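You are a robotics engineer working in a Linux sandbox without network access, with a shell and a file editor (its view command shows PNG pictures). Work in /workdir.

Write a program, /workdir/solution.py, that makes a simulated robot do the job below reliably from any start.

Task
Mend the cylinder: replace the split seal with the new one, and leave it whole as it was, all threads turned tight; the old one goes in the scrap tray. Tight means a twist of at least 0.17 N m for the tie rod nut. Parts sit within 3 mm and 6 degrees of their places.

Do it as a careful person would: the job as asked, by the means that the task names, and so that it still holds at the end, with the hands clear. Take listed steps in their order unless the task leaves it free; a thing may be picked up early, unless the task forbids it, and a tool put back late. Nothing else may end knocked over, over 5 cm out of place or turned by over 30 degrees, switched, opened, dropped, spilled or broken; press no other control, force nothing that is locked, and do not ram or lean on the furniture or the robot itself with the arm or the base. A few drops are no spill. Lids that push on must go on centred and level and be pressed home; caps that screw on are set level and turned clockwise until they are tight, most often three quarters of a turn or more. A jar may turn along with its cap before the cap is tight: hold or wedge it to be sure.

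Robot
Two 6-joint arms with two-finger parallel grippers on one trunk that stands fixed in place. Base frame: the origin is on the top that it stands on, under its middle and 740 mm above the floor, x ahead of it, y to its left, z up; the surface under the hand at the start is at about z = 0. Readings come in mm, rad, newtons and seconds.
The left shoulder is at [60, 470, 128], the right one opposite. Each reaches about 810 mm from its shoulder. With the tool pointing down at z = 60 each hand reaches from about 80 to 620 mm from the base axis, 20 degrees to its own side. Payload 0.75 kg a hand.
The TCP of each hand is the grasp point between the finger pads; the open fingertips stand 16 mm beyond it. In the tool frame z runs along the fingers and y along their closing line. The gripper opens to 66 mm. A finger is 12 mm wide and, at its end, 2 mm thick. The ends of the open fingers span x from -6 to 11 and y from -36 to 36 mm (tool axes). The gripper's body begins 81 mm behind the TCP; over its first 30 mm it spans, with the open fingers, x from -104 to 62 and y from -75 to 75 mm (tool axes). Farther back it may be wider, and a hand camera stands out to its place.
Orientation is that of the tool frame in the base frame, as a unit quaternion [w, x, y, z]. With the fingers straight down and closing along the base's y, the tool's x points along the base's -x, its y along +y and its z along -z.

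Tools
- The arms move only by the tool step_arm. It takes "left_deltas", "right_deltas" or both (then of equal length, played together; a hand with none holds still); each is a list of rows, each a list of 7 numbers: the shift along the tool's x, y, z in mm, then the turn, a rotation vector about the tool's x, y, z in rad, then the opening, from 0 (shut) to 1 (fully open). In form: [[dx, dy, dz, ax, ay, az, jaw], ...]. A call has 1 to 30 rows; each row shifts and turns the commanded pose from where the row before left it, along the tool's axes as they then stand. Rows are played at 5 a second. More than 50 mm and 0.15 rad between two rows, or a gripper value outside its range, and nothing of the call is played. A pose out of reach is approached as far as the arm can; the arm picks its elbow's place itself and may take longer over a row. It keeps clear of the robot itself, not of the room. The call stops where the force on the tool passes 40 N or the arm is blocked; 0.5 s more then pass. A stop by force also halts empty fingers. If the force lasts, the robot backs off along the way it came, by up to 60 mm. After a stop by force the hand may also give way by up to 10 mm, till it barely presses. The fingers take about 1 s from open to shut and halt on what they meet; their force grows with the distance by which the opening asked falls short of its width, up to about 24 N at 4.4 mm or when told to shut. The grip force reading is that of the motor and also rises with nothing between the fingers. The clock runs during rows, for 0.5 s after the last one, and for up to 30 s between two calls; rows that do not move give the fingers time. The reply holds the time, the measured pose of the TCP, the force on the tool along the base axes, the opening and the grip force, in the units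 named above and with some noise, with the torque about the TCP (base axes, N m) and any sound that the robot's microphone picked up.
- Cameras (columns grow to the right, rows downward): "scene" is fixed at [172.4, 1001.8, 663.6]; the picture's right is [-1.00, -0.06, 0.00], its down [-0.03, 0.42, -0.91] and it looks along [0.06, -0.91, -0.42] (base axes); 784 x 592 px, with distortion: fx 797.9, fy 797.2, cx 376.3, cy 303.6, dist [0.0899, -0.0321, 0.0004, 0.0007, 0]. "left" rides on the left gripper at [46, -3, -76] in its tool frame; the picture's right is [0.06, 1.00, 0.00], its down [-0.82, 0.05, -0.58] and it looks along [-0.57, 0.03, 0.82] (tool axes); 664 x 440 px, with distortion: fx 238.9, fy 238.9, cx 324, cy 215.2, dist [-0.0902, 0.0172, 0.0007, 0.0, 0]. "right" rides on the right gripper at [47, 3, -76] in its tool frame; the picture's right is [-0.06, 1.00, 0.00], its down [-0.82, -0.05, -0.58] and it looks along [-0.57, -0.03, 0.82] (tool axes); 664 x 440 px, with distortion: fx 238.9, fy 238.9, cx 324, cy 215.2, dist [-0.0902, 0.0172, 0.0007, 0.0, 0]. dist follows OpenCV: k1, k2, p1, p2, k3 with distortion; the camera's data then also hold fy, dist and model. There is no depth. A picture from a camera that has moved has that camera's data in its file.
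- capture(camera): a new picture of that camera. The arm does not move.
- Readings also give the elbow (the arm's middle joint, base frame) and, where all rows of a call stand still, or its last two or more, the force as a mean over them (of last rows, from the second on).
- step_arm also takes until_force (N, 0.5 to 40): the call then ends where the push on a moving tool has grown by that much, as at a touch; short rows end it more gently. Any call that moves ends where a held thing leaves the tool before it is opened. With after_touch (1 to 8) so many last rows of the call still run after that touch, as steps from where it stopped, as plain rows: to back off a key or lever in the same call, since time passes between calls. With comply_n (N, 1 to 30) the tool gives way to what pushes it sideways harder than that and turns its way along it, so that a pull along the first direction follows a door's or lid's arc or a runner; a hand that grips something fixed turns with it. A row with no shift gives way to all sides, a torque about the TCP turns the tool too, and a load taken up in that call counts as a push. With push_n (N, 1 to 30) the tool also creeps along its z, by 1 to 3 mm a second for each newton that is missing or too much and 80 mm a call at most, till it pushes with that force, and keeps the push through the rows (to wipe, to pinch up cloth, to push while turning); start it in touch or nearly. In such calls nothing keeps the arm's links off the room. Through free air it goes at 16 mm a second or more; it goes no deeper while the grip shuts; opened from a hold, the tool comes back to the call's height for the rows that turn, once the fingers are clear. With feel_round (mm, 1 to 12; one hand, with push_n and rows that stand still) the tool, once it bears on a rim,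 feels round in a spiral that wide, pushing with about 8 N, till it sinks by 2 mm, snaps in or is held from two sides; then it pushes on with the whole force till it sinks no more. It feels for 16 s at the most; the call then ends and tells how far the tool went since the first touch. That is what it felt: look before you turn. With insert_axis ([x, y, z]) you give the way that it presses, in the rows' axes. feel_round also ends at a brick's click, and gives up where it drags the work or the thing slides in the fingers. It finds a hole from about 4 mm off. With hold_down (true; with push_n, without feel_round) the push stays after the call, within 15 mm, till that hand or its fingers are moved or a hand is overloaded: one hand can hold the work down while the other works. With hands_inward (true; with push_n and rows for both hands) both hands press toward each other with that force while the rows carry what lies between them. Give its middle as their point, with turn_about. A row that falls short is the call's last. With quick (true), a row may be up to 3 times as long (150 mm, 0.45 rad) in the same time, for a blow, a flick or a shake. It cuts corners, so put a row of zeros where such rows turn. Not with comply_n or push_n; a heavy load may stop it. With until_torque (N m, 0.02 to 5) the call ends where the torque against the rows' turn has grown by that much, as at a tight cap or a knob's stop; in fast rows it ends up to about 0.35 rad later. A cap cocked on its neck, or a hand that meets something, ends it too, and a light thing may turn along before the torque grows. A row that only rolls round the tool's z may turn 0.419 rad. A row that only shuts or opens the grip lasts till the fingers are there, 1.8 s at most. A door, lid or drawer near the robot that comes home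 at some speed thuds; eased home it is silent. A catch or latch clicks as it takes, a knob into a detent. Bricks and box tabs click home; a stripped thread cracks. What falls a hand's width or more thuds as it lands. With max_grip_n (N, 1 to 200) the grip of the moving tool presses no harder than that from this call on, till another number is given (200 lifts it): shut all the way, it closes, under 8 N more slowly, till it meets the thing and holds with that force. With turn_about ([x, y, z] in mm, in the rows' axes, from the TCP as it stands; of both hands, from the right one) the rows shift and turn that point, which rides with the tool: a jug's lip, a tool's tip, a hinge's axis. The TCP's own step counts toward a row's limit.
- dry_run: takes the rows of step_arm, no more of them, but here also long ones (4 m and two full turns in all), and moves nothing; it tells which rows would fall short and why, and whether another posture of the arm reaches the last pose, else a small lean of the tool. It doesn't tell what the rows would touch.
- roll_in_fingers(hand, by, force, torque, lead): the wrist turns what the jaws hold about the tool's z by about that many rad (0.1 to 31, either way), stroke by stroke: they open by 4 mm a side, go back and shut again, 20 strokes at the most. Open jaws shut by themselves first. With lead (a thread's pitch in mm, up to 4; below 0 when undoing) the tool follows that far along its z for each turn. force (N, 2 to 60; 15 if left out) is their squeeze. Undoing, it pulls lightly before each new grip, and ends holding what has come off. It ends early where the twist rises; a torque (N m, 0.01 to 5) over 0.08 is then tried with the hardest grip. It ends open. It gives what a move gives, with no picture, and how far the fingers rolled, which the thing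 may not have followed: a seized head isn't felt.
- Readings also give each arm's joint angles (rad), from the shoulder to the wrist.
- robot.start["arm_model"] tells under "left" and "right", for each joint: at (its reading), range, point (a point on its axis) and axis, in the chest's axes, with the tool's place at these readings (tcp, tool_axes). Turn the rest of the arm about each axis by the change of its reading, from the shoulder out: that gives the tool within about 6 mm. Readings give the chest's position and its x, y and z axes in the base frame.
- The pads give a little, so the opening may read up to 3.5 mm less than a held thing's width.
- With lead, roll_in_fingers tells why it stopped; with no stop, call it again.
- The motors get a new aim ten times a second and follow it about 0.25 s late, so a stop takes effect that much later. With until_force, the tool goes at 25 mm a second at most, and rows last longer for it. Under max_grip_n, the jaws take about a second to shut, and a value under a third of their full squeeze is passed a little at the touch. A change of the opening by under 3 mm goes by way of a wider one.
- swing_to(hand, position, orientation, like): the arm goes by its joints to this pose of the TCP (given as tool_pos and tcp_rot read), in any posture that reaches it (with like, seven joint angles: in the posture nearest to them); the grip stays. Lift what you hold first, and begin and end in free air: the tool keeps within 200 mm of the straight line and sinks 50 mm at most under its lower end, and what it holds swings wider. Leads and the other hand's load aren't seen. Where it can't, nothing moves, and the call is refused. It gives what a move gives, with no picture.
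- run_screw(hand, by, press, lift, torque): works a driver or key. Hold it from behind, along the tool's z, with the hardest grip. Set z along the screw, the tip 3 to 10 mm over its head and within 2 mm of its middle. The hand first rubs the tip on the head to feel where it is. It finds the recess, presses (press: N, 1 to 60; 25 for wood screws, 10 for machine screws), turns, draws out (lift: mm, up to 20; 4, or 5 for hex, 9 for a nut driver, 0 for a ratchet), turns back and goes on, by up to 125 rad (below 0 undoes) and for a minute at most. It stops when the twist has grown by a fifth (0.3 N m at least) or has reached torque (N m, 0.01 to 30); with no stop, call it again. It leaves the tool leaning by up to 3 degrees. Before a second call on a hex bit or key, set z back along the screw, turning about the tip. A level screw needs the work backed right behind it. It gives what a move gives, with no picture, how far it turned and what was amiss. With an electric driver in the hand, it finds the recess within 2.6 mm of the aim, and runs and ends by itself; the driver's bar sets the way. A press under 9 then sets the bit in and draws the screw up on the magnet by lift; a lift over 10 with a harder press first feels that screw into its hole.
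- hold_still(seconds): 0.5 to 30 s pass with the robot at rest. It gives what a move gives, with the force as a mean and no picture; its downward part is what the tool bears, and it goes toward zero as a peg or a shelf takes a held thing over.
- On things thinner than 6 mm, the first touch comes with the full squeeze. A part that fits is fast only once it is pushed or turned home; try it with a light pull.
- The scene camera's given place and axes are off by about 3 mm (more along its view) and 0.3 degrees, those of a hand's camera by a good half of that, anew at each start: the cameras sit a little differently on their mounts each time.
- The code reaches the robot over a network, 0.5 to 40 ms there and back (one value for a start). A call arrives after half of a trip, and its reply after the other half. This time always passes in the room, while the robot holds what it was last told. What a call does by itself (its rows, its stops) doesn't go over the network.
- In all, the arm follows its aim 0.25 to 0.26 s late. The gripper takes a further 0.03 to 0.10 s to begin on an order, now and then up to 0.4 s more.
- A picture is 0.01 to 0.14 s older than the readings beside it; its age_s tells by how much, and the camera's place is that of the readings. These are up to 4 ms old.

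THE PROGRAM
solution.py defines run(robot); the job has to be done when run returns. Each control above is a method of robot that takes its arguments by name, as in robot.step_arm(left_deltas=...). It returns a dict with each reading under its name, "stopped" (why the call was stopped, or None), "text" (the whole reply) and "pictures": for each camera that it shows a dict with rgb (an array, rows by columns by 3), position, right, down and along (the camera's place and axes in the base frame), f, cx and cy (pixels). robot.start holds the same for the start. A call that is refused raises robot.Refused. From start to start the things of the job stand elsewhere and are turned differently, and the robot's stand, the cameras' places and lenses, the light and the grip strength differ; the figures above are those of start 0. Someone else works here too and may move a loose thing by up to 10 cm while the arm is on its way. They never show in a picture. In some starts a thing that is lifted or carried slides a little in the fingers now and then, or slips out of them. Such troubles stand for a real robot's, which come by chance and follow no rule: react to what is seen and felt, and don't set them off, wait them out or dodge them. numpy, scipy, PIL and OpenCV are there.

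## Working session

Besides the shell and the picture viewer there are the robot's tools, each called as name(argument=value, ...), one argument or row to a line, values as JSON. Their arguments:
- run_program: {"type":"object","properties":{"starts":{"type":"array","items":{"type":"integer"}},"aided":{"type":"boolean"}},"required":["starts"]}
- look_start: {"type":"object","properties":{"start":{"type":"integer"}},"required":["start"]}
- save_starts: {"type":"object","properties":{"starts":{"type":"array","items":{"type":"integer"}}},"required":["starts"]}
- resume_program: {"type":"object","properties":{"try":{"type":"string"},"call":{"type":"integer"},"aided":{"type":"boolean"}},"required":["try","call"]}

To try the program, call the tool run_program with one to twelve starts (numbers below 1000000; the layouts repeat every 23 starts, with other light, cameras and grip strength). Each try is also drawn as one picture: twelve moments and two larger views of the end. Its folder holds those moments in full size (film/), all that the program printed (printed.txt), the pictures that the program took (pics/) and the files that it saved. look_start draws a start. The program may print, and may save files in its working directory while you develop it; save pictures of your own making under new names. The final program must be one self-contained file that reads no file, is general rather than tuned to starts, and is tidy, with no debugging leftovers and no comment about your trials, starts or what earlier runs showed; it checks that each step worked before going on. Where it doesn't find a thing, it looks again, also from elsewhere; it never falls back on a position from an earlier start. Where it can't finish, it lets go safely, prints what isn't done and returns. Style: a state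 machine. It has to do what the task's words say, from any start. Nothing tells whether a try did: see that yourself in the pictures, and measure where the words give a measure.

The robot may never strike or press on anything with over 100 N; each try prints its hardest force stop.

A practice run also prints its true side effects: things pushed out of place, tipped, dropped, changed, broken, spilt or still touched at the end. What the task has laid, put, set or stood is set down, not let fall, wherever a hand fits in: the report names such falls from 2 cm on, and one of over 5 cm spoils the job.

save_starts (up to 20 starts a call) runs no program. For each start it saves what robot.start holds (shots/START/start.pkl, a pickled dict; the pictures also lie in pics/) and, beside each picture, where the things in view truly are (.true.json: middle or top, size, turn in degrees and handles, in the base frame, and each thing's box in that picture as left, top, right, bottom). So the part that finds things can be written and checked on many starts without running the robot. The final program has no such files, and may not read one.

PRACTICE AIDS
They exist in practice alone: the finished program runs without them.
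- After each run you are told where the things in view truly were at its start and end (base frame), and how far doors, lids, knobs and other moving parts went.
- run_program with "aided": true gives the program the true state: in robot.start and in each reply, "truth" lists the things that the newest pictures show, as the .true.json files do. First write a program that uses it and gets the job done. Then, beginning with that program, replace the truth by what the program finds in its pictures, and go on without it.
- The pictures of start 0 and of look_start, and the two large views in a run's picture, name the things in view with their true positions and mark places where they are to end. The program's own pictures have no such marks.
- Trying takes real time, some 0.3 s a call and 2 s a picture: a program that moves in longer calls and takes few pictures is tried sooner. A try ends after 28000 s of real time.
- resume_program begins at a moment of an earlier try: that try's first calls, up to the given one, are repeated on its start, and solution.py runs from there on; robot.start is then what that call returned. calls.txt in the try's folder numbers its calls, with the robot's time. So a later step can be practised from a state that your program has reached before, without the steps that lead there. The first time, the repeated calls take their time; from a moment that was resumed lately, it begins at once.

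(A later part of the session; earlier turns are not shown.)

```bash
cd /workdir && cat src/d_arm.py src/e_bench.py src/f_search.py
```

```text
# --------------------------------------------------------------------------------------
# One arm: its kinematics, the error of its readings, and motion that allows for friction
# --------------------------------------------------------------------------------------

DOWN = np.diag([-1.0, 1.0, -1.0])
FULL_OPENING = 66.0


def hand_axes(heading, tilt=0.0):
    """The tool pointing down, then leant by tilt so that it points toward the heading."""
    return rot(Z * heading) @ rot(-Y * tilt) @ DOWN


def cross_matrix(v):
    return np.cross(np.eye(3), v)


def between(a, b, share):
    return nudged(a, share * difference(b, a))


class Chain:
    """The arm's joints, from the model that the robot gives."""

    def __init__(self, start, side):
        model = start["arm_model"][side]
        self.used = [i for i, axis in enumerate(model["axis"]) if np.linalg.norm(axis) > 0.5]
        chest = pose(start["chest position"], nearest_rotation(np.array(start["chest axes"]).T))
        self.rest = np.array(model["at"])[self.used]
        self.limits = np.array(model["range"])[self.used]
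        self.points = apply(chest, np.array(model["point"])[self.used])
        self.axes = unit(np.array(model["axis"])[self.used]) @ chest[:3, :3].T
        self.tool = chest @ pose(model["tcp"], nearest_rotation(np.array(model["tool_axes"]).T))

    def forward(self, angles):
        """The tool's pose and the Jacobian."""
        T, axes, points = np.eye(4), [], []
        for axis, point, turn in zip(self.axes, self.points, angles - self.rest):
            axes.append(T[:3, :3] @ axis)
            points.append(apply(T, point))
            R = rot(axis * turn)
            T = T @ pose(point - R @ point, R)
        T, axes = T @ self.tool, np.array(axes)
        return T, np.hstack([np.cross(axes, T[:3, 3] - np.array(points)), axes]).T

    def inverse(self, goal, angles):
        """The joint angles for a pose, near the given ones; None if it is out of reach."""
        scale = np.array([1, 1, 1, 200, 200, 200])
        for _ in range(40):
            T, J = self.forward(angles)
            miss, J = difference(goal, T) * scale, J * scale[:, None]
            if abs(miss).max() < 0.01:
                within = (angles > self.limits[:, 0] + 0.03) & (angles < self.limits[:, 1] - 0.03)
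                return angles if within.all() else None
            step = np.linalg.solve(J.T @ J + 4 * np.eye(6), J.T @ miss)
            angles = angles + step * min(1, 0.4 / abs(step).max())
        return None


class PoseError:
    """A Kalman filter for the step from the tool's pose as read to its true pose.

    Its state: joint offsets, joint sag under gravity, a shift of the world, a shift of the tool, and
    a remainder that wanders as the arm moves."""

    SPREAD = np.r_[0.012, 0.012, 0.015, 0.03, 0.03, 0.04, [0.01] * 6, 7, 7, 2, 0.003, 0.003, 0.01,
                   0.7, 0.7, 0.7, 0.003, 0.003, 0.003]
    REMAINDER = np.array([0.8, 0.8, 0.8, 0.006, 0.006, 0.006])

    def __init__(self, chain):
        self.chain = chain
        self.state = np.zeros(30)
        self.covariance = np.diag(np.r_[self.SPREAD, self.REMAINDER] ** 2)

    def design(self, angles):
        T, J = self.chain.forward(angles)
        weight_at = T[:3, :3] @ [-15, 0, -110]
        levers = J.T @ np.r_[-Z, np.cross(weight_at, -Z)]
        world, tool = np.eye(6), np.kron(np.eye(2), T[:3, :3])
        world[:3, 3:] = -cross_matrix(T[:3, 3] - [250, 0, 0])
        return np.hstack([J, J * levers / [400, 400, 300, 60, 60, 15], world, tool, np.eye(6)])

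    def at(self, angles):
        return self.design(angles) @ self.state

    def doubt(self, angles):
        H = self.design(angles)
        return H @ self.covariance @ H.T

    def wander(self, distance):
        kept = np.exp(-distance / 500 - 0.01)
        self.state[24:] *= kept
        self.covariance[24:] *= kept
        self.covariance[:, 24:] *= kept
        self.covariance[24:, 24:] += np.diag((1 - kept ** 2) * self.REMAINDER ** 2)

    def learn(self, angles, change, covariance):
        """Takes in that the error at these angles is now known to differ by change, with this covariance."""
        H, before = self.design(angles), self.doubt(angles)
        gain = self.covariance @ H.T @ np.linalg.inv(before)
        self.state += gain @ change
        self.covariance += gain @ (covariance - before) @ gain.T


class Trouble(Exception):
    """A step did not work out."""


class OutOfReach(Trouble):
    pass


class Arm:
    PLAY = np.array([3.2, 15.0, 8.5, 3.0, 5.0, 3.0]) / 1000     # how far a command leads a moving joint
    STICK = np.array([4.5, 21.0, 12.0, 5.5, 8.0, 5.0]) / 1000   # the lead at which a joint breaks loose
    JERK = np.array([1.0, 3.5, 1.6, 2.0, 2.5, 2.0]) / 1000      # how far off it then comes to rest

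    def __init__(self, robot, side):
        self.robot, self.side = robot, side
        self.chain = Chain(robot.start, side)
        self.sense = np.sign(self.chain.axes[0][2])     # the left arm's joints count the other way
        self.error = PoseError(self.chain)
        self.angles = self.chain.rest
        self.lead = np.zeros(6)
        self.read(robot.start)
        self.jaw = min(self.opening, FULL_OPENING)
        self.mount = inv(self.tool) @ View(robot.start["pictures"][side]).reported

    def read(self, reply):
        side, before = self.side, self.angles
        w, *vector = unit(np.array(reply[side + "_tcp_rot"], float))
        vector = np.array(vector)
        told = pose(reply[side + "_tool_pos"], np.eye(3) + 2 * cross_matrix(vector) @ (w * np.eye(3) + cross_matrix(vector)))
        angles = np.array(reply[side + "_joint angles"])[self.chain.used]
        T, J = self.chain.forward(angles)
        weights = np.array([0.05] * 3 + [0.0008] * 3) ** -2.0
        self.angles = angles + np.linalg.solve((J.T * weights) @ J + np.eye(6) / 0.0006 ** 2,
                                               J.T @ (weights * difference(told, T)))
        self.opening = float(reply[side + "_width"])
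        self.force, self.moment = np.array(reply[side + "_ft_force"]), np.array(reply[side + "_moment"])
        self.grip_force = float(reply[side + "_grasp_force"])
        self.stopped, self.reply = reply.get("stopped"), reply
        self.error.wander(abs(self.angles - before) @ [400, 400, 300, 200, 200, 60])
        return self.angles - before

    @property
    def tool(self):
        """The best estimate of the tool's true pose."""
        return self.tool_at(self.angles)

    @property
    def twist(self):
        """The last joint's angle, clockwise as the hand sees it."""
        return self.angles[5] * self.sense

    def bearing(self, T):
        """The heading from the shoulder to a place."""
        return float(np.arctan2(*(T[:2, 3] - self.chain.points[0][:2])[::-1]))

    def angles_for(self, goal, near):
        for _ in range(2):
            near = self.chain.inverse(nudged(goal, -self.error.at(near)), near)
            if near is None:
                raise OutOfReach(f"the {self.side} hand cannot reach {goal[:3, 3].round()}")
        return near

    def climb(self, angles, height):
        """Joint angles that take the tool straight up from a posture, or else by the shoulder alone.

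        Tells also whether the way is straight."""
        try:
            path = self.line(angles, raised(self.tool_at(angles), height), 20)
            if path[-1][2] > 0.5:
                return path, True
        except OutOfReach:
            pass
        return [angles + np.eye(6)[1] * height / self.chain.forward(angles)[1][2, 1]], False

    def rows(self, commands):
        """The rows that take the command through these joint angles."""
        poses = [self.chain.forward(angles)[0] for angles in (self.angles + self.lead, *commands)]
        changes = [inv(before) @ after for before, after in zip(poses, poses[1:])]
        return [[*T[:3, 3], *rot_log(T[:3, :3]), self.jaw / FULL_OPENING] for T in changes]

    def play(self, path, touching=False, **options):
        """Moves through a list of joint angles, each command leading its joint by the play.

        In free air, a joint that has slid some way shows anew where its friction lies."""
        previous, lead, run, commands = self.angles, self.lead, np.zeros(6), []
        for angles in path:
            step = np.where(abs(angles - previous) > 0.0002, angles - previous, 0)
            way = np.sign(step)
            lead = np.where(way != 0, way * np.maximum(way * lead, self.PLAY), lead)
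            run = np.where(run * way < 0, 0, run) + step
            previous = previous + step
            commands.append(previous + lead)
        self.send(self.rows(commands), **options)
        lead, sliding = commands[-1] - self.angles, np.sign(run) * self.PLAY
        if not touching:
            blend = sliding + 0.5 * (lead - sliding).clip(-self.PLAY, self.PLAY)
            lead = np.where(abs(run) > 2 * self.PLAY, blend, lead).clip(-self.STICK, self.STICK)
        self.lead = lead * (not self.stopped)
        if self.stopped:
            raise Trouble(self.stopped)

    def send(self, rows, **options):
        rows = [[float(value) for value in row] for row in rows]
        return self.read(self.robot.step_arm(**{self.side + "_deltas": rows}, **options))

    def posture(self, goal):
        """Joint angles for a pose, elbow up and wrist bent down."""
        shoulder = self.chain.points[0]
        bearing = np.arctan2(*(goal[:2, 3] - 230 * goal[:2, 2] - shoulder[:2])[::-1])
        twist = wrapped(bearing - yaw_of(goal))
        angles = np.array([bearing * self.sense, 0.2, 1.7, 0, 1.2, twist * self.sense])
        seed = self.chain.forward(angles)[0]
        for share in (0.5, 1):
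            angles = self.angles_for(between(seed, goal, share), angles)
        if angles[4] < 0.2 or not 0.45 < angles[2] < 2.95:
            raise OutOfReach(f"the {self.side} arm is ill placed at {goal[:3, 3].round()}")
        return angles

    def tool_at(self, angles):
        return nudged(self.chain.forward(angles)[0], self.error.at(angles))

    def line(self, angles, goal, pace):
        """Joint angles along the straight line from these to a pose, pace millimetres apart."""
        here, path = self.tool_at(angles), [angles]
        step = difference(goal, here)
        count = int(max(np.linalg.norm(step[:3]) / pace, np.linalg.norm(step[3:]) / 0.1)) + 1
        for k in range(1, count + 1):
            path.append(self.angles_for(between(here, goal, k / count), path[-1]))
        return path[1:]

    def sweep(self, first, last, pace):
        """Joint angles from one posture to another, all joints moving evenly."""
        speeds = [self.chain.forward(angles)[1] @ (last - first) for angles in (first, (first + last) / 2, last)]
        count = int(max(max(np.linalg.norm(v[:3]) / pace, np.linalg.norm(v[3:]) / 0.1) for v in speeds)) + 1
        return list(np.linspace(first, last, count + 1)[1:])

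    def follow(self, path, **options):
        """Plays a path of any length."""
        path = path + path[-1:]
        for k in range(0, len(path), 30):
            self.play(path[k:k + 30], **options)

    def move(self, goal, pace=20.0, **options):
        self.follow(self.line(self.angles, goal, pace), **options)

    def settle(self, goal, point=(0, 0, 0), within=(0.6, 0.6, 2.5), angle=0.015, tries=6):
        """Creeps to the goal, until the given point of the tool is within the given misses."""
        allowed = np.r_[within, angle, angle, angle]
        for _ in range(tries):
            tool = self.tool
            miss = difference(goal @ pose(point), tool @ pose(point))
            if (abs(miss) < allowed).all():
                return True
            J = self.chain.forward(self.angles)[1]
            J[:3] -= cross_matrix(tool[:3, :3] @ np.asarray(point, float)) @ J[3:]
            step = self.gentlest_step(J / allowed[:, None], miss / allowed)
            self.play([self.angles + step * share for share in (0.7, 1, 1)])
        return False

    def gentlest_step(self, J, miss):
        """Of all sets of joints to move, the one that should leave the least miss; reversals are rough."""
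        best, best_cost = None, np.inf
        for choice in range(1, 64):
            joints = [j for j in range(6) if choice >> j & 1]
            step = np.zeros(6)
            step[joints] = np.linalg.lstsq(J[:, joints], miss, rcond=None)[0]
            roughness = (step != 0) * (0.6 * self.JERK + 0.05 * abs(np.sign(step) * self.PLAY - self.lead))
            cost = np.sum((miss - J @ step) ** 2) + np.sum((J * roughness) ** 2)
            if cost < best_cost:
                best, best_cost = step, cost
        return best

    def relax(self, goal=None):
        """Takes the lead off the joints, so that they creep toward the goal or not at all."""
        angles = self.angles if goal is None else self.angles_for(goal, self.angles)
        self.send(self.rows([angles]))
        self.lead = angles - self.angles

    def set_jaw(self, opening, **options):
        self.jaw = min(opening, FULL_OPENING)
        self.lead = self.lead - self.send([[0, 0, 0, 0, 0, 0, self.jaw / FULL_OPENING]], **options)

    def roll(self, angle, pause=0, **options):
        """Turns the last joint alone, clockwise for a positive angle, then rests some rows. Tells how far it went."""
        count, jaw = int(abs(angle) / 0.41) + 1, self.jaw / FULL_OPENING
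        moved = self.send([[0, 0, 0, 0, 0, angle / count, jaw]] * count + [[0] * 6 + [jaw]] * pause, **options)
        self.lead = np.r_[self.lead[:5] - moved[:5], np.sign(moved[5]) * self.PLAY[5]] * (not self.stopped)
        return abs(moved[5])

    def look(self):
        view = View(self.robot.capture(camera=self.side)["pictures"][self.side])
        self.place_view(view)
        return view

    def place_view(self, view):
        tool = self.tool
        view.camera = tool @ self.mount
        Fingers(self.opening).hide(view, tool)

    def calibrate(self, view):
        """Finds where the camera sits on the hand from the outline of the open fingers."""
        view.camera, view.hidden[:] = self.mount, 0
        fit = Fit([view], [Fingers(self.opening)], np.eye(4), [2.5] * 3 + [0.003] * 3, search=12)
        if fit.support > 0.6:
            self.mount = inv(fit.pose) @ self.mount
        self.place_view(view)
        return fit.support > 0.6

    def locate(self, view, solids, T, others=(), search=8):
        """Corrects the tool's pose by a fixed body in the view. Gives the fit, or None if it is not seen."""
        to_body = -np.eye(6)
        to_body[:3, 3:] = cross_matrix(T[:3, 3] - self.tool[:3, 3])
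        fit = Fit([view], solids, T, to_body @ self.error.doubt(self.angles) @ to_body.T, others, search)
        if fit.support < 0.5 or fit.count < 40:
            return None
        to_tool = np.linalg.inv(to_body)
        change = difference(T @ inv(fit.pose) @ self.tool, self.tool)
        self.error.learn(self.angles, change, to_tool @ np.linalg.inv(fit.information) @ to_tool.T)
        self.place_view(view)
        return fit
# --------------------------------------------------------------------------------------
# The room on the bench
# --------------------------------------------------------------------------------------


def hand_points(opening):
    """Points on the hand's surface, in the tool's frame."""
    points = []
    for back in np.arange(0, 97, 12.0):
        for x in (max(-2 - 0.36 * back, -24), min(9 + 0.2 * back, 24)):
            for y in (opening / 2, opening / 2 + min(1.5 + 0.42 * back, 30)):
                points += [(x, y, 16 - back), (x, -y, 16 - back)]
    for (x0, x1), half, (z0, z1) in (((-104, 62), 75, (-111, -81)), ((-104, 50), 50, (-260, -111))):
        axes = [np.linspace(a, b, int((b - a) / 17) + 2) for a, b in ((x0, x1), (-half, half), (z0, z1))]
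        grid = np.stack(np.meshgrid(*axes), -1).reshape(-1, 3)
        points += list(grid[((grid == grid.min(0)) | (grid == grid.max(0))).any(1)])
    return np.array(points)


def circle(radius, count=16):
    angles = np.arange(count) * 2 * np.pi / count
    return radius * np.c_[np.cos(angles), np.sin(angles)]


def column(corners, top):
    """Points round an upright body over these corners."""
    return np.vstack([np.c_[corners, np.full(len(corners), z)] for z in (0, top / 2, top)])


class Room:
    """How high things stand on the bench, cell by cell, and how far points keep from them."""

    CELL, STEP, HEADROOM, UNSEEN = 4.0, 5.0, 6.0, 268.0
    CORNER, SHAPE, LEVELS = np.array([-160.0, -720.0]), (220, 360), 90

    def __init__(self, heights=None):
        self.heights = np.zeros(self.SHAPE, np.float32) if heights is None else heights.copy()
        self.field = None

    def cells(self, points):
        cells = np.round((points[..., :2] - self.CORNER) / self.CELL)
        return cells.clip(0, np.array(self.SHAPE) - 1).astype(np.int32)

    def mask(self, corners):
        mask = np.zeros(self.SHAPE, np.uint8)
        return cv2.fillConvexPoly(mask, cv2.convexHull(self.cells(corners)[:, ::-1].copy()), 1) > 0

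    def height_at(self, point):
        return self.heights[tuple(self.cells(point))]

    def add(self, points):
        """Stands the hull of these points on the bench."""
        mask = self.mask(points)
        self.heights[mask] = np.maximum(self.heights[mask], points[:, 2].max())
        self.field = None

    def bounds(self, view, bare):
        """For each cell, the least height at which the view shows bare bench behind it."""
        places = np.indices(self.SHAPE).reshape(2, -1).T * self.CELL + self.CORNER
        bounds = np.full(len(places), self.UNSEEN, np.float32)
        for height in (190, 140, 100, 70, 45, 25, 12, 0):
            points = apply(inv(view.camera), np.c_[places, np.full(len(places), height)])
            pixels = view.pixels(points)
            u, v = np.round(pixels).astype(int).clip(0, [view.width - 1, view.height - 1]).T
            bounds[(points[:, 2] > 50) & view.shows(pixels) & bare[v, u]] = height
        return bounds.reshape(self.SHAPE)

    def carve(self, views, known):
        """Takes the heights that two views vouch for, leaving out the known things, given by their hulls."""
        bounds = []
        for view in views:
            bare = np.uint8((colour_layers(view)["bench"] > 0.5) & (view.rgb.max(2) < 243))
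            bare = cv2.erode(cv2.morphologyEx(bare, cv2.MORPH_OPEN, np.ones((5, 5))), np.ones((3, 3)))
            for hull in known:
                if apply(inv(view.camera), hull)[:, 2].min() > 50 and hull[:, 2].max() < 30:
                    outline = cv2.convexHull(np.int32(view.project(hull)))
                    cv2.polylines(cv2.fillConvexPoly(bare, outline, 1), [outline], True, 1, 9)
            bounds.append(self.bounds(view, bare > 0))
        self.heights = np.sort(bounds, axis=0)[1]
        for hull in known:
            self.heights[cv2.dilate(np.uint8(self.mask(hull)), np.ones((5, 5))) > 0] = 0
        self.heights = cv2.morphologyEx(self.heights, cv2.MORPH_OPEN, np.ones((3, 3)))
        self.heights = cv2.morphologyEx(self.heights, cv2.MORPH_CLOSE, np.ones((7, 7)))
        self.lean_back()

    def lean_back(self):
        """What is tall at the far side of the bench is a leaflet, which faces the robot and leans away from it."""
        for i in range(self.cells(np.array([300, 0]))[0], self.SHAPE[0]):
            before = cv2.dilate(self.heights[i - 1:i], np.ones((1, 1 + 2 * (i % 2))))[0]
            self.heights[i] = np.minimum(self.heights[i], np.maximum(before, 40) + 1.7 * self.CELL)
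        self.field = None

    def clearance(self, points):
        """The least level distance from each set of points to what stands as high as they are."""
        if self.field is None:
            tops = np.where(self.heights > 0, self.heights + self.HEADROOM, -1)
            self.field = np.array([cv2.distanceTransform(np.uint8(tops < level * self.STEP), cv2.DIST_L2, 5)
                                   for level in range(self.LEVELS)]).clip(0, 100) * self.CELL
        i, j = np.moveaxis(self.cells(points), -1, 0)
        return self.field[(points[..., 2] / self.STEP).astype(int).clip(0, self.LEVELS - 1), i, j].min(-1)
# --------------------------------------------------------------------------------------
# Searching a picture for a thing by its colours
# --------------------------------------------------------------------------------------


def ramp(values, none, full):
    return ((values - none) / (full - none)).clip(0, 1).astype(np.float32)


def colour_layers(view):
    """How much each pixel looks like each material, judged against the colour of the bench."""
    red, green, blue = cv2.split(np.log(cv2.GaussianBlur(view.rgb.astype(np.float32), (0, 0), 1) + 8))
    tones = cv2.merge([red - green, blue - green, (red + green + blue) / 3])
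    pixels = np.mgrid[4:view.width:8, 4:view.height:8].reshape(2, -1).T
    ground = view.on_level(pixels, 0)
    samples = tones[pixels[:, 1], pixels[:, 0]]
    near = view.shows(pixels) & (abs(ground[:, :2] - [250, 0]) < [300, 550]).all(1)
    greenish = (abs(samples[:, :2] - [-0.12, -0.05]) < [0.2, 0.22]).all(1) & (samples[:, 2] > 3.7)
    if (near & greenish).sum() > 30:
        samples = samples[near & greenish]
    bench = np.array([np.percentile(samples[:, 0], 30), *np.median(samples[:, 1:], axis=0)])
    for _ in range(4):
        misses = np.linalg.norm(samples[:, :2] - bench[:2], axis=1)
        bench = np.median(samples[misses <= max(0.05, misses.min())], axis=0)
    redder, bluer, lighter = cv2.split(tones - bench.astype(np.float32))
    slope = np.sqrt(view.slopes[0] ** 2 + view.slopes[1] ** 2).max(2)
    return {"bench": ramp(np.hypot(redder, 0.6 * bluer), 0.085, 0.045) * ramp(lighter, -1.2, -0.9),
            "blue": ramp(bluer - redder, 0.2, 0.4), "bright blue": ramp(bluer - redder, 0.6, 1.0),
            "warm": ramp(redder - bluer, 0.45, 0.8), "orange": ramp(redder, 0.3, 0.5) * ramp(bluer, -0.1, -0.3),
            "dark": ramp(lighter, -0.5, -1.0) * ramp(abs(redder - bluer), 0.6, 0.4), "edge": saturate(slope)}


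def ring(inner, outer):
    return lambda x, y: (inner <= np.hypot(x, y)) & (np.hypot(x, y) <= outer)


def frame(half_x, half_y, inner, outer):
    """The band that lies from inner to outer beyond a rectangle."""
    def inside(x, y):
        beyond = np.maximum(abs(x) - half_x, abs(y) - half_y)
        return (inner <= beyond) & (beyond <= outer)
    return inside


class Pattern:
    """Patches of colour that give a thing away. Each is a weight, a layer, a height and a level shape.

    They lie within radius of its middle and are tried every step millimetres, at each of the turns;
    a score under least means that it is not there."""

    def __init__(self, radius, step, turns, least, *patches):
        self.radius, self.step, self.turns, self.least, self.patches = radius, step, turns, least, patches

    def candidates(self, view, around, reach, count=3):
        """The likeliest places on the bench within reach of a point, best first: (score, pose)."""
        layers, step = colour_layers(view), self.step
        offsets = np.arange(-reach - self.radius, reach + self.radius + step, step)
        grid = np.stack(np.meshgrid(around[0] + offsets, around[1] + offsets, indexing="ij"), -1)
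        x, y = np.mgrid[-self.radius:self.radius + 0.1:step, -self.radius:self.radius + 0.1:step]
        maps = [self.level_map(view, layers[layer], grid, height) for _, layer, height, _ in self.patches]
        scores = np.zeros((len(self.turns), *grid.shape[:2]), np.float32)
        for score, turn in zip(scores, self.turns):
            for (weight, _, _, shape), (values, seen) in zip(self.patches, maps):
                kernel = np.float32(shape(x * np.cos(turn) + y * np.sin(turn), y * np.cos(turn) - x * np.sin(turn)))
                total, share = (cv2.filter2D(m, -1, kernel / kernel.sum()) for m in (values, seen))
                score += weight * total / np.maximum(share, 0.7 if weight > 0 else 0.05)
        best, found = scores.max(0), []
        best[np.linalg.norm(grid - around[:2], axis=2) > reach] = -1
        for _ in range(count):
            i, j = np.unravel_index(best.argmax(), best.shape)
            found.append((float(best[i, j]), pose([*grid[i, j], 0], rot(Z * self.turns[scores[:, i, j].argmax()]))))
            best[np.linalg.norm(grid - grid[i, j], axis=2) < 0.6 * self.radius] = -1
        return found

    @staticmethod
    def level_map(view, layer, grid, height):
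        points = apply(inv(view.camera), np.dstack([grid, np.full(grid.shape[:2], height)]))
        pixels = view.pixels(points)
        seen = np.float32(view.shows(pixels.reshape(-1, 2)).reshape(grid.shape[:2]) & (points[..., 2] > 20))
        return cv2.remap(layer, np.float32(pixels), None, cv2.INTER_LINEAR) * seen, seen


CYLINDER_LOOKS = Pattern(96, 4, np.radians(np.arange(-90, 90, 7.5)), 0.45,
                         (0.7, "blue", 10, frame(60, 80, -18, -2)), (-0.7, "blue", 5, frame(60, 80, 7, 16)),
                         (-0.3, "bright blue", 10, frame(60, 80, -18, -2)), (0.25, "warm", 143, ring(0, 13)),
                         (0.3, "dark", 145, lambda x, y: np.hypot(abs(x) - 28, abs(y) - 28) < 9))
TRAY_LOOKS = Pattern(92, 4, np.radians(np.arange(-90, 90, 5)), 0.55,
                     (1, "orange", 16, frame(65, 55, -25, 0)), (-1, "orange", 16, frame(65, 55, 2, 12)))
NEW_SEAL_LOOKS, OLD_SEAL_LOOKS = (Pattern(40, 2.5, [0], 0.5, (1, layer, 10, ring(14, 23)), (-1, layer, 7, ring(33, 40)))
                                  for layer in ("bright blue", "warm"))
NUT_LOOKS = Pattern(30, 2, [0], 0.5, (1, "dark", 11, ring(0, 11)), (-1, "dark", 11, ring(23, 30)))
HEAD_LOOKS = Pattern(60, 2, np.radians(np.arange(-45, 45, 7.5)), 0.6,
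                     (0.6, "warm", 37, ring(6, 14)), (-0.6, "warm", 37, ring(27, 33)),
                     (0.8, "edge", 22.5, frame(38, 38, -1.2, 1.2)), (-0.3, "bench", 22.5, frame(38, 38, -12, -2)))
BARREL_LOOKS = Pattern(39, 1.5, [0], 0.12, (1.5, "edge", 79.3, ring(24, 29)), (-1, "edge", 79.3, ring(17, 21)),
                       (-1, "edge", 79.3, ring(33, 38)))
```

```bash
cd /workdir && cat src/g_cell.py
```

```text
# --------------------------------------------------------------------------------------
# The parts, and what is known of the whole work place
# --------------------------------------------------------------------------------------


@dataclass(frozen=True, eq=False)
class Kind:
    """What a sort of part looks like, how it is held and how it goes on the cylinder."""
    solids: list
    looks: Pattern
    corners: np.ndarray     # its outline from above
    height: float
    seat: float             # the height of its foot on the cylinder
    width: float            # the opening that is read when it is held
    opening: float          # the opening with which the fingers pass it on the cylinder
    contact: float          # the height on it at which the pads hold
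    pad: tuple              # the same point in the tool's frame
    tilt: float             # the lean of the hand
    slant: float            # the hand's heading on the cylinder, give or take quarter turns; None for any
    hover: float            # how far over its seat it is free
    gates: tuple            # how far over its seat it meets a narrow place
    rest: float = 0.0       # how far over its seat it comes to rest when it is put on
    details: tuple = ()     # further solids, which show only from as near as the fingers


PAD = (3.5, 0, 10)
NUT_KIND = Kind(NUT, NUT_LOOKS, circle(11.5), 22, 132, 21.4, 28.7, 17, (0, 0, 10), 0.0, None, 34, (11,), 7, NUT_FACE)
HEAD_KIND = Kind(HEAD, HEAD_LOOKS, box(50, 50, 24), 40, 110, 29.6, 42, 32, PAD, 0.25, None, 84, (64, 49, 28.5))
BARREL_KIND = Kind(BARREL, BARREL_LOOKS, circle(28.5), 80, 34, 55.3, 66, 62, PAD, 0.15, 0.0, 163, (140, 72, 30))
NEW_SEAL_KIND, OLD_SEAL_KIND = (
    Kind(solids, looks, circle(24.5), 14, 50, 47.2, 54, 11, (3, 0, 11), 0.97, np.pi / 4, 138, (124, 64, 15))
    for solids, looks in ((NEW_SEAL, NEW_SEAL_LOOKS), (OLD_SEAL, OLD_SEAL_LOOKS)))
WHOLE = (BASE + placed(BARREL, pose(Z * BARREL_KIND.seat)) + placed(HEAD, pose(Z * HEAD_KIND.seat))
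         + [solid for corner in TIE_RODS for solid in placed(NUT, pose([*corner, NUT_KIND.seat]))])
FIXED_HULLS = (column(box(60, 80), 13), column(box(38, 54), 34), column(box(32, 32), 146), column(circle(8), 174))
MAST_HULLS = (column(circle(50), 110), column(box(80, 28, at=(-76, 0)), 440))
TRAY_HULL, TRAY_FLOOR = column(box(66, 56), 22), 4.0
PITCH, THREAD = 1.25, 7.0       # of the nuts: rise per turn, and rise until they are off
OVER_ROD = 205.0                # the height of the tool at which the fingers pass over the piston rod
SEATED = 2.5                    # the most that a part on its seat may seem to stand over it
LEAN_BACK, LEAN_ON = -0.6, 0.97  # how far a hand at the bench can lean each way: a quarter turn in all
FALLEN_NUTS = [pose(Z * 11, rot(Z * turn) @ rot(Y * lean)) @ pose(-Z * 11)
               for lean, turn in ((np.pi, 0), *((np.pi / 2, k * np.pi / 6) for k in range(12)))]


def fallen(T):
    return T[2, 2] < 0.7


def lying(T):
    return abs(T[2, 2]) < 0.7


def azimuth(T):
    """The way that the top of a lying part points."""
    return float(np.arctan2(T[1, 2], T[0, 2]))


def askew(T, heading):
    """How far a lying part turns when fingers with this heading shut on its sides or on its ends."""
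    return wrapped(4 * (heading - azimuth(T))) / 4 if lying(T) else 0.0


class Where(Enum):
    MOUNTED = auto()
    HELD = auto()
    ON_BENCH = auto()
    SCRAPPED = auto()
    LOST = auto()


class Part:
    def __init__(self, name, kind, cylinder, at=(0, 0)):
        self.name, self.kind = name, kind
        self.home = self.pose = cylinder @ pose([*at, kind.seat])
        self.where = Where.MOUNTED
        self.hull = column(kind.corners, kind.height)
        self.in_hand = None     # its pose in the tool's frame while it is held
        self.taken_at = None    # the tool's pose when it was gripped
        self.heading = None     # that of the hand that set it down
        self.port = None        # the side of the head that has the port
        self.tight = kind is NUT_KIND

    @property
    def rise(self):
        return self.pose[2, 3] - self.home[2, 3]

    @property
    def middle(self):
        return self.pose @ pose(Z * self.kind.height / 2)

    @property
    def clear(self):
        """How far over the grip the fingertips are clear of it."""
        return self.kind.height - self.hold(self.pose)[0] + 14

    def hold(self, place):
        """The height on it and the point of the tool at which it is held when it rests at a place."""
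        return (self.kind.height / 2 + 1, PAD) if fallen(place) else (self.kind.contact, self.kind.pad)

    def grip(self, place, heading, tilt=None):
        """The tool's pose that grips the part where it rests at a place."""
        axes = hand_axes(heading, self.kind.tilt if tilt is None else tilt)
        contact, pad = self.hold(place)
        return pose(apply(place, Z * contact), axes) @ pose(-np.array(pad))

    def carried_to(self, place, heading=None):
        """The tool's pose that brings the held part to a place, turned there so that the hand has the heading."""
        tool = place @ inv(self.in_hand)
        if heading is None:
            return tool
        return pose(place[:3, 3], rot(Z * (heading - yaw_of(tool))) @ place[:3, :3]) @ inv(self.in_hand)

    def lowered_on(self, spot, heading, tilt=None):
        """The tool's pose at which the held part touches down on a spot.

        If no tilt is given, the part stands upright, or as near to that by quarter turns as the hand can lean."""
        if tilt is None:
            x, y, z = self.in_hand[:3, 2]
            tilts = np.arctan2(-x, -z) * (abs(y) < 0.7) + np.array([0, -1, 1, -2, 2]) * np.pi / 2
            tilt = next(t for t in tilts if LEAN_BACK - 0.25 < t < LEAN_ON + 0.25).clip(LEAN_BACK - 0.05, LEAN_ON + 0.03)
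        axes = hand_axes(heading, tilt)
        hull = apply(pose(R=axes) @ self.in_hand, self.hull)
        return pose(spot - [*hull[:, :2].mean(0), hull[:, 2].min()], axes)

    def at_rest(self, T, ground=0.0):
        """The pose in which it comes to rest from T on level ground: upright, on its side or on its top."""
        if not fallen(T):
            return upright(T, ground)
        half, lean = self.kind.height / 2, round(lean_of(T) / (np.pi / 2)) * np.pi / 2
        return pose([*apply(T, Z * half)[:2], ground + half], rot(Z * azimuth(T)) @ rot(Y * lean)) @ pose(-Z * half)


class Cell:
    """The arms, the bench and the parts: where all is, and the moves and looks that the job is made of."""

    FLOOR, SAG = 90.0, 8.0      # how high a hand crosses the bench, and how far it and its load may hang under that

    def __init__(self, robot):
        self.robot = robot
        self.arms = [Arm(robot, side) for side in ("left", "right")]
        self.fixtures = Room()
        self.cylinder = self.tray = self.held = None
        self.parts = []

    def room(self, without=None):
        room = Room(self.fixtures.heights)
        if self.tray is not None and without is not self.tray:
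            room.add(apply(self.tray, TRAY_HULL))
        for part in self.parts:
            if part is not without and part.where in (Where.MOUNTED, Where.ON_BENCH):
                room.add(apply(part.pose, part.hull))
        return room

    def map_bench(self, views):
        """Maps all that stands on the bench and has no part in the job."""
        known = [MAST_HULLS[0], apply(self.cylinder, FIXED_HULLS[0])]
        known += [apply(part.pose, part.hull) for part in self.parts if part.where is Where.ON_BENCH]
        known += [] if self.tray is None else [apply(self.tray, TRAY_HULL)]
        self.fixtures.carve(views, known)
        for hull in (*MAST_HULLS, *(apply(self.cylinder, hull) for hull in FIXED_HULLS)):
            self.fixtures.add(hull)

    def in_tray(self, T):
        return self.tray is not None and (abs(apply(inv(self.tray), T[:3, 3])[:2]) < [55, 45]).all()

    def ground(self, T):
        """The height of the level ground under a place: the base plate, the tray or the bench."""
        if (abs(apply(inv(self.cylinder), T[:3, 3])[:2]) < [60, 80]).all():
            return 10.0
        return TRAY_FLOOR if self.in_tray(T) else 0.0

    def assembly(self, without=None):
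        """The solids of the cylinder as it now stands, in its own frame."""
        solids = BASE + placed(ROD, pose(Z * ROD_SEAT))
        for part in self.parts:
            if part is not without and part.where is Where.MOUNTED:
                solids = solids + placed(part.kind.solids, inv(self.cylinder) @ part.pose)
        return solids

    # Moving

    @staticmethod
    def lookout(arm, y=400, z=300):
        """A pose over the arm's own side of the bench, from which its camera looks at the middle."""
        side = np.sign(arm.chain.points[0][1])
        return pose([250, side * y, z], hand_axes(-side * np.pi / 2))

    def hover(self, arm, y, z):
        """Takes an arm from one of its lookouts, or from where it starts, straight to another."""
        self.arm = arm
        arm.follow(arm.sweep(arm.angles, arm.posture(self.lookout(arm, y, z)), 30))

    def tour(self):
        """Leads each hand in over the middle of the bench and back, with halts for looking."""
        for arm in self.arms:
            for y, z in ((400, 300), (230, 290), (60, 280)):
                self.hover(arm, y, z)
                yield arm
            self.hover(arm, 400, 300)

    def withdraw(self, arm):
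        self.arm = arm
        if np.linalg.norm(difference(self.lookout(arm), arm.tool)[:3]) > 25:
            self.travel(self.lookout(arm))

    def use(self, arm):
        """Makes this the working arm, with the other one out of its way."""
        for other in self.arms:
            if other is not arm:
                self.withdraw(other)
        self.arm = arm

    def route(self, first, goal):
        """A way for the hand from a posture up, across and down to the goal, no higher than is needed; or None."""
        arm, room, points = self.arm, self.room(), hand_points(self.arm.opening)
        if self.held:
            points = np.vstack([points, apply(self.held.in_hand, self.held.hull)])
        try:
            ladders = [[first], [arm.posture(goal)]]
        except OutOfReach:
            return None
        start = arm.tool_at(first)
        floor, best, best_merit = min(apart(start, goal), self.FLOOR), None, 2.5
        bent = [[], []]
        for level in np.arange(min(start[2, 3], goal[2, 3]), 350, 15):
            for ladder, off_plumb in zip(ladders, bent):
                height = level - arm.tool_at(ladder[-1])[2, 3]
                if height > 3:
                    rungs, straight = arm.climb(ladder[-1], height)
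                    ladder += rungs
                    off_plumb += rungs if off_plumb or not straight else []
            ups, downs = ladders
            across = arm.sweep(ups[-1], downs[-1], 30)
            tools = [arm.tool_at(angles) for angles in (ups[-1], *across)]
            tools += [between(a, b, 0.5) for a, b in zip(tools, tools[1:])]
            swept = np.vstack([apply(tool, points) for tool in tools]) - Z * self.SAG
            gap = min(room.clearance(apply(arm.tool_at(angles), points)) for angles in (*bent[0], *bent[1], ups[-1]))
            gap = min(gap, room.clearance(swept), 16)
            merit = gap + 0.001 * min(swept[:, 2].min(), floor)
            if merit > best_merit:
                best, best_merit = ups[1:] + across + downs[-2::-1], merit
            if gap == 16 and swept[:, 2].min() >= floor:
                break
        return best

    def travel(self, goal):
        """Takes the hand to the goal: directly, or else by way of a place where it has room to turn."""
        arm = self.arm
        for stops in ([], [self.lookout(arm, 230, 290)], [self.lookout(arm)]):
            path = [arm.angles]
            for stop in (*stops, goal):
                leg = path and self.route(path[-1], stop)
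                path = leg and path + leg
            if path:
                return arm.follow(path[1:])
        raise Trouble(f"the {arm.side} hand has no free way to {goal[:3, 3].round()}")

    def rise(self, height, pace=10):
        self.arm.move(raised(self.arm.tool, height), pace)

    # Holding

    def holds(self, part):
        return abs(self.arm.opening - part.kind.width) < 3.5

    def take(self, part):
        """Shuts the fingers on a part."""
        arm = self.arm
        arm.relax()
        arm.set_jaw(0)
        if not self.holds(part):
            opening = arm.opening
            arm.set_jaw(part.kind.opening)
            raise Trouble(f"the fingers shut to {opening:.0f} mm, not on the {part.name}")
        squared = nudged(part.middle, [0, 0, 0, 0, 0, askew(part.pose, yaw_of(arm.tool))])
        part.in_hand = inv(arm.tool) @ squared @ inv(part.middle) @ part.pose
        part.in_hand[1, 3] -= apply(part.in_hand, Z * part.hold(part.pose)[0])[1]
        part.where, part.taken_at, self.held = Where.HELD, arm.tool, part

    def lose(self):
        """Gives up the held part as lost. A nut may land on its top, and is taken to have until it is seen otherwise."""
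        part = self.held
        place = upright(self.load) @ FALLEN_NUTS[0] if part.kind is NUT_KIND else self.load
        self.let_go(Where.LOST, place, part.kind.opening)

    def let_go(self, where, place, opening):
        part, self.held = self.held, None
        part.where, part.pose, part.heading = where, place, yaw_of(self.arm.tool)
        self.arm.relax()
        self.arm.set_jaw(opening)

    @property
    def load(self):
        """The pose of the held part."""
        return self.arm.tool @ self.held.in_hand

    @property
    def load_rise(self):
        return self.load[2, 3] - self.held.home[2, 3]

    @property
    def load_is_over_seat(self):
        return apart(self.load, self.held.home) < 12

    # Looking

    def sight(self, search=8, needed=False):
        """Takes a picture with the working hand, and corrects by it where the hand and its load are."""
        view, others = self.arm.look(), []
        if self.held:
            if not self.holds(self.held):
                raise Trouble(f"the {self.held.name} has left the fingers")
            self.see_load(view)
            others = [(self.held.kind.solids, self.load)]
        for reach in (search, 30) if needed else (search,):
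            if self.arm.locate(view, self.assembly(), self.cylinder, others, reach):
                return view
        if needed:
            raise Trouble("the cylinder is not seen as it should be")
        return view

    def see_load(self, view):
        """Finds how the held part lies in the fingers, where it may slide down and swing about the pads."""
        part, tool, guess = self.held, self.arm.tool, self.load
        solids, others = [*part.kind.solids, *part.kind.details], [(self.assembly(), self.cylinder)]
        to_nudge = np.kron(np.eye(2), tool[:3, :3])
        to_nudge[:3, 3:] = -cross_matrix(guess[:3, 3] - apply(tool, part.kind.pad)) @ tool[:3, :3]
        spread = to_nudge @ np.diag(np.square([2, 1, 3, 0.015, 0.08, 0.03])) @ to_nudge.T

        def fit(drop, swing):
            start = raised(nudged(guess, to_nudge @ [0, 0, 0, 0, swing, 0]), -drop)
            return Fit([view], solids, start, spread, others, search=6)
        best = fit(0, 0)
        if best.support < 0.72:
            slid = max((fit(drop, swing) for drop in (0, 4, 8) for swing in (0, -0.14, 0.14)), key=lambda f: f.support)
            best = slid if slid.support > best.support + 0.06 else best
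        if best.support > 0.45:
            part.in_hand = inv(tool) @ best.pose

    def rod_follows(self, view):
        """Whether the piston rod has come up with the held seal."""
        others = [(self.held.kind.solids, self.load), (BASE, self.cylinder)]
        stayed, lifted = (Fit([view], ROD, T, [1, 1, 1, 0.01, 0.01, 0.001], others, search=3)
                          for T in (raised(self.cylinder, ROD_SEAT), self.load @ pose(Z * (ROD_SEAT - self.held.kind.seat))))
        return lifted.support > stayed.support + 0.15

    def see_mounted(self, view, part, rises):
        """Looks for a part on the cylinder, at about these heights over its seat. Tells whether it was found."""
        others = [(self.assembly(part), self.cylinder)]
        fit = max((Fit([view], part.kind.solids, raised(part.home, rise), [1, 1, 3, 0.02, 0.02, 0.03], others, search=6)
                   for rise in rises), key=lambda f: f.support)
        if fit.support < 0.5 or fit.count < 15:
            return False
        rise = fit.pose[2, 3] - part.home[2, 3]
        part.where, part.pose = Where.MOUNTED, raised(part.home, rise * (rise > SEATED))
        return True

    def see_cylinder(self, view):
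        """Looks for the whole cylinder. From then on, places are reckoned from where this view shows it."""
        for score, guess in CYLINDER_LOOKS.candidates(view, np.array([280, 0]), 450):
            if score > CYLINDER_LOOKS.least:
                fit = Fit([view], WHOLE, guess, [8, 8, 3, 0.004, 0.004, 0.1], search=8)
                if fit.support > 0.55:
                    self.cylinder = upright(fit.pose)
                    view.camera = self.cylinder @ inv(fit.pose) @ view.camera
                    return True
        return False

    def see_tray(self, views, around, reach):
        found = [TRAY_LOOKS.candidates(view, around[:2, 3], reach, 1)[0] for view in views]
        score, place = max(found, key=lambda candidate: candidate[0])
        if score > TRAY_LOOKS.least:
            self.tray = place
        return score > TRAY_LOOKS.least

    def tray_is_there(self, view):
        """Whether the view shows the tray's floor all round the place of its middle."""
        floor = np.vstack([circle(radius, 24) for radius in (15, 30, 42)])
        pixels = view.project(apply(self.tray, np.c_[floor, np.full(len(floor), TRAY_FLOOR)]))
        u, v = np.round(pixels[view.shows(pixels)]).astype(int).T
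        layers = colour_layers(view)
        return len(u) > 15 and layers["orange"][v, u].mean() > 0.5 and layers["bench"][v, u].mean() < 0.15

    def see_in_tray(self, view, seal):
        fit = Fit([view], [Round(24, 0, 14, ANY, "th", bore=13)], upright(seal.pose, TRAY_FLOOR),
                  [8, 8, 2, 0.03, 0.03, 0.001], search=30)
        return fit.support > 0.45 and fit.count > 20 and self.in_tray(fit.pose)

    def see_standing(self, views, part, reach):
        """Looks for a part on the bench, at its place and within reach of it. Tells whether it was found."""
        fit = self.fit_standing(views[-1], part, part.pose) if part.where is Where.ON_BENCH else None
        if not fit or fit.support < 0.55:
            looks = part.kind.looks
            fits = [self.fit_standing(view, part, place) for view in views
                    for score, place in looks.candidates(view, part.pose[:2, 3], reach, 5) if score > looks.least]
            fit = max(filter(None, fits), key=lambda f: f.support, default=None)
            if not fit or fit.support < (0.75 if part.kind is NUT_KIND else 0.55):
                return False
        turn = wrapped(4 * (yaw_of(fit.pose) - yaw_of(part.pose))) / 4 * (part.kind is HEAD_KIND)
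        standing = pose(fit.pose[:3, 3], rot(Z * (yaw_of(part.pose) + turn)))
        part.pose, part.where = fit.pose if fallen(fit.pose) else standing, Where.ON_BENCH
        if part.kind is HEAD_KIND:
            self.see_port(fit.views[0], part)
        return True

    def fit_standing(self, view, part, guess):
        """The best fit of a part that rests near a guessed place; None if that is hidden or another thing's place."""
        kind, others = part.kind, [(self.assembly(), self.cylinder)]

        def fitted(T):
            turn = 0.2 if fallen(T) else 0.12 if kind is HEAD_KIND else 0.001
            return Fit([view], kind.solids, part.at_rest(T, self.ground(T)), [5, 5, 2.5, 0.015, 0.015, turn],
                       others, search=14)

        def credit(fit):
            """Of stances that look alike, the one taken so far wins, and else an upright one."""
            axis = fit.pose[:3, 2]
            return fit.support + (0.08 if axis @ part.pose[:3, 2] > 0.9 else -0.1 if axis[2] < -0.7 else 0)
        best = fitted(guess)
        if kind is NUT_KIND and (best.support < 0.88 or part.where is Where.LOST):
            under = pose([*apply(best.pose, Z * kind.height / 2)[:2], 0])
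            best = max(best, *(fitted(under @ T) for T in (np.eye(4), *FALLEN_NUTS)), key=credit)
        middle = best.pose @ pose(Z * kind.height / 2)
        taken = any(other is not part and other.where is Where.ON_BENCH and other.kind is kind
                    and apart(other.middle, middle) < 14 for other in self.parts)
        fixed = kind is NUT_KIND and self.fixtures.height_at(middle[:3, 3]) > 60
        return None if taken or fixed or best.count < 20 else best

    @staticmethod
    def see_port(view, head):
        """Tells the four sides of the head apart by the blue collar of its port."""
        blue, shares = colour_layers(view)["blue"], []
        collar = np.mgrid[46:52, -7:8:2, 14:22:2].reshape(3, -1).T
        for side in range(4):
            pixels = view.project(apply(head.pose @ pose(R=rot(Z * side * np.pi / 2)), collar))
            u, v = np.round(pixels[view.shows(pixels)]).astype(int).T
            shares.append(blue[v, u].sum() / len(collar))
        side = int(np.argmax(shares))
        if shares[side] > 0.12 and sorted(shares)[-2] < 0.04:
            head.port = side if head.port is None else head.port
            head.pose = head.pose @ pose(R=rot(Z * (side - head.port) * np.pi / 2))
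```

```bash
cd /workdir && cat src/h_plan.py
```

```text
# --------------------------------------------------------------------------------------
# Choosing arms, grips and places
# --------------------------------------------------------------------------------------

HEADINGS = np.radians(np.arange(-180, 180, 15))
SCRAP_TILT = 0.6


@dataclass
class Grip:
    cost: float
    arm: Arm
    heading: float
    tilt: float


def cheapest(grips):
    return min((grip for grip in grips if grip and grip.cost < np.inf), key=lambda grip: grip.cost, default=None)


def strain(arm, *goals):
    """How awkward the worst of these poses is for an arm; infinite if one is out of reach."""
    worst = 0.0
    for goal in goals:
        try:
            _, _, elbow, roll, pitch, twist = arm.posture(goal)
        except OutOfReach:
            return np.inf
        worst = max(worst, 4 * max(0, 1.1 - elbow) + 2 * max(0, elbow - 2.4) + 0.5 * abs(roll)
                    + 4 * max(0, 0.7 - pitch) + 0.2 * abs(twist) + 3 * max(0, abs(twist) - 2.4))
    return worst


def crowding(room, tool, opening):
    """How near the hand comes to other things; infinite if it would meet one."""
    gap = room.clearance(apply(tool, hand_points(opening)))
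    return np.inf if gap < 4 else 0.15 * max(0, 24 - gap)


def wide_opening(part):
    return min(FULL_OPENING, part.kind.width + 15)


class Planner:
    def __init__(self, cell):
        self.cell = cell
        self.reserved = np.empty((0, 3))    # points that the hand will need when the seals are changed

    def surroundings(self):
        """The room without the cylinder, within which the hand works by fixed, narrow ways."""
        room = self.cell.room()
        room.heights[room.mask(apply(self.cell.cylinder, column(box(62, 62), 0)))] = 0
        return room

    def at_cylinder(self, part, arm):
        """The best grip of this arm for taking a part off the cylinder or putting it on."""
        kind, room = part.kind, self.surroundings()
        headings = [arm.bearing(part.home)]
        if kind.slant is not None:
            headings = wrapped(yaw_of(self.cell.cylinder) + kind.slant + np.arange(4) * np.pi / 2)
        grips = []
        for heading in headings:
            tool = part.grip(part.home, heading)
            top = raised(tool, max(kind.hover + 4, OVER_ROD - tool[2, 3]))
            cost = crowding(room, tool, kind.opening) + strain(arm, tool, top)
            grips.append(Grip(cost, arm, heading, kind.tilt))
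        return cheapest(grips)

    def on_bench(self, part, place, arm, room, tilt, extra=lambda heading: 0.0, headings=HEADINGS):
        """The best grip of this arm on a part that rests at a place; extra is a further cost of each heading."""
        grips, best = [], None
        for heading in headings:
            aside = abs(wrapped(heading - arm.bearing(place)))
            if aside < 2.7:
                cost = crowding(room, part.grip(place, heading, tilt), wide_opening(part)) + 0.1 * aside
                grips.append(Grip(cost - 0.5 * (heading == part.heading), arm, heading, tilt))
        for grip in sorted(grips, key=lambda grip: grip.cost):
            if grip.cost < (best.cost if best else np.inf):
                tool = part.grip(place, grip.heading, tilt)
                grip.cost += strain(arm, tool, raised(tool, 70))
                grip.cost += extra(grip.heading) if grip.cost < np.inf else 0
                best = cheapest([best, grip])
        return best

    def at_tray(self, seal, arm):
        tray = self.cell.tray
        return self.on_bench(seal, raised(tray, 14), arm, self.cell.room(tray), SCRAP_TILT)

    def delivery(self, part, arm):
        """The best grip of this arm for bringing a part to where it belongs."""
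        return self.at_tray(part, arm) if part.kind is OLD_SEAL_KIND else self.at_cylinder(part, arm)

    def removal(self, part):
        """The grip for taking a part off; for the old seal, by an arm that also reaches the tray if one does."""
        grips = [self.at_cylinder(part, arm) for arm in self.cell.arms]
        for grip in filter(None, grips) if part.kind is OLD_SEAL_KIND else ():
            onward = self.at_tray(part, grip.arm)
            grip.cost += onward.cost if onward else 10
        grip = cheapest(grips)
        if not grip:
            raise Trouble(f"neither hand can get at the {part.name}")
        return grip

    def fitting(self, part):
        """The heading with which the part goes on the cylinder as it is now held, or None."""
        arm = self.cell.arm
        grip = self.at_cylinder(part, arm)
        if not grip:
            return None
        tool = part.carried_to(part.home, None if part.kind is HEAD_KIND else grip.heading)
        lean = np.pi - lean_of(tool)
        if abs(lean - grip.tilt) > 0.12 or strain(arm, tool, raised(tool, part.kind.hover)) == np.inf:
            return None
        return yaw_of(tool)

    def direct(self, part, place):
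        """The grip on a part on the bench with which it can go straight to where it belongs, if there is one."""
        room, grips = self.cell.room(part), []
        headings = (*HEADINGS, *([] if part.heading is None else [part.heading]))
        for arm in self.cell.arms:
            goal = self.delivery(part, arm)

            def onward(heading):
                """The head must go back turned as it was, and the barrel does so if that comes easily."""
                as_it_was = heading + yaw_of(part.home) - yaw_of(place)
                if part.kind is not HEAD_KIND:
                    return goal.cost + 2 * (part.kind is BARREL_KIND and abs(wrapped(as_it_was - goal.heading)) > 0.08)
                tool = part.grip(part.home, as_it_was)
                return strain(arm, tool, raised(tool, part.kind.hover))
            if goal:
                grips.append(self.on_bench(part, place, arm, room, goal.tilt, onward, headings))
        return cheapest(grips)

    def righting(self, part, place):
        """The grip on a fallen part from which leaning the hand the other way turns it a quarter toward upright."""
        room, top = self.cell.room(part), azimuth(place)
        ways = ((LEAN_BACK, [top]), (LEAN_ON, [top + np.pi])) if lying(place) else ((LEAN_ON, HEADINGS),)
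        return cheapest(self.on_bench(part, place, arm, room, tilt, headings=headings)
                        for arm in self.cell.arms for tilt, headings in ways)

    def fetching(self, part, place):
        return self.righting(part, place) if fallen(place) else self.direct(part, place)

    def shifting(self, part):
        """Any grip on a part, to move it to where there is more room; the hand leans only if it has to."""
        room, place = self.cell.room(part), part.pose
        headings = HEADINGS + (azimuth(place) if lying(place) else 0)
        headings = [heading for heading in headings if abs(askew(place, heading)) < 0.6]
        return cheapest(self.on_bench(part, place, arm, room, tilt,
                                      lambda heading: 2 * abs(tilt) + 6 * abs(askew(place, heading)), headings)
                        for arm in self.cell.arms for tilt in (LEAN_BACK, -0.3, 0.0, 0.5, LEAN_ON))

    def reserve(self, old_seal, new_seal):
        """Keeps room free for the leaning hand that changes the seals."""
        removal = self.removal(old_seal)
        wanted = [(old_seal.home, removal), (self.cell.tray, self.at_tray(old_seal, removal.arm)),
                  (new_seal.pose, self.direct(new_seal, new_seal.pose))]
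        self.reserved = np.vstack([apply(old_seal.grip(place, grip.heading, grip.tilt), hand_points(FULL_OPENING))
                                   for place, grip in wanted if grip])

    def free_spots(self, part, room):
        """Spots with room for a part, the handiest first: for the working arm, and for the one that fetches it."""
        radius = np.linalg.norm(part.kind.corners, axis=1).max()
        spots = np.mgrid[60:560:15, -560:561:15, 0:1].reshape(3, -1).T.astype(float)
        space = room.clearance(spots[:, None]) - radius
        low = self.reserved[self.reserved[:, 2] < part.kind.height + 25]
        if len(low):
            space = np.minimum(space, np.linalg.norm(spots[:, None, :2] - low[::3, :2], axis=2).min(1) - radius)
        merit = np.minimum(space, 50) - 0.06 * np.linalg.norm(spots - self.cell.cylinder[:3, 3], axis=1)
        for arm in [self.cell.arm] if self.delivery(part, self.cell.arm) else self.cell.arms:
            reach = np.linalg.norm(spots[:, :2] - arm.chain.points[0][:2], axis=1)
            merit -= 0.3 * np.maximum(0, abs(reach - 360) - 90)
        merit[space < 12] = -np.inf
        chosen = []
        while len(chosen) < 40 and merit.max() > -np.inf:
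            chosen.append(spots[merit.argmax()])
            merit[np.linalg.norm(spots - chosen[-1], axis=1) < 25] = -np.inf
        return chosen

    def parking(self, part):
        """A spot for the held part, if possible one from which it is easily fetched again, and the hand's heading."""
        arm, room = self.cell.arm, self.cell.room()
        spots = self.free_spots(part, room)
        for to_set, to_fetch in ((1.5, 4), (3, 8), (8, None)):
            for spot in spots:
                for heading in arm.bearing(pose(spot)) + np.array([0, 0.5, -0.5, 1, -1, 1.5, -1.5]):
                    tool = part.lowered_on(spot, heading)
                    if crowding(room, tool, wide_opening(part)) + strain(arm, tool, raised(tool, 60)) > to_set:
                        continue
                    place = part.at_rest(tool @ part.in_hand)
                    grip = to_fetch and self.fetching(part, place)
                    if (not to_fetch or grip and grip.cost < to_fetch) and self.cell.route(arm.angles, raised(tool, 25)):
                        return spot, heading
                    if not lying(place):
                        break
        raise Trouble(f"there is no room to set the {part.name} down")

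    def viewpoint(self, place):
        """An arm and a pose from which its camera looks down on a place, or None."""
        room, arms = self.cell.room(), [self.cell.arm] if self.cell.held else self.cell.arms
        for height in (270, 230, 190):
            for arm in sorted(arms, key=lambda a: np.linalg.norm(a.chain.points[0] - place[:3, 3])):
                for back in (60, 0, 120):
                    tool = pose([*place[:2, 3], height], hand_axes(arm.bearing(place))) @ pose(X * back)
                    if crowding(room, tool, FULL_OPENING) + strain(arm, tool) < 1.8:
                        return arm, tool
        return None
```

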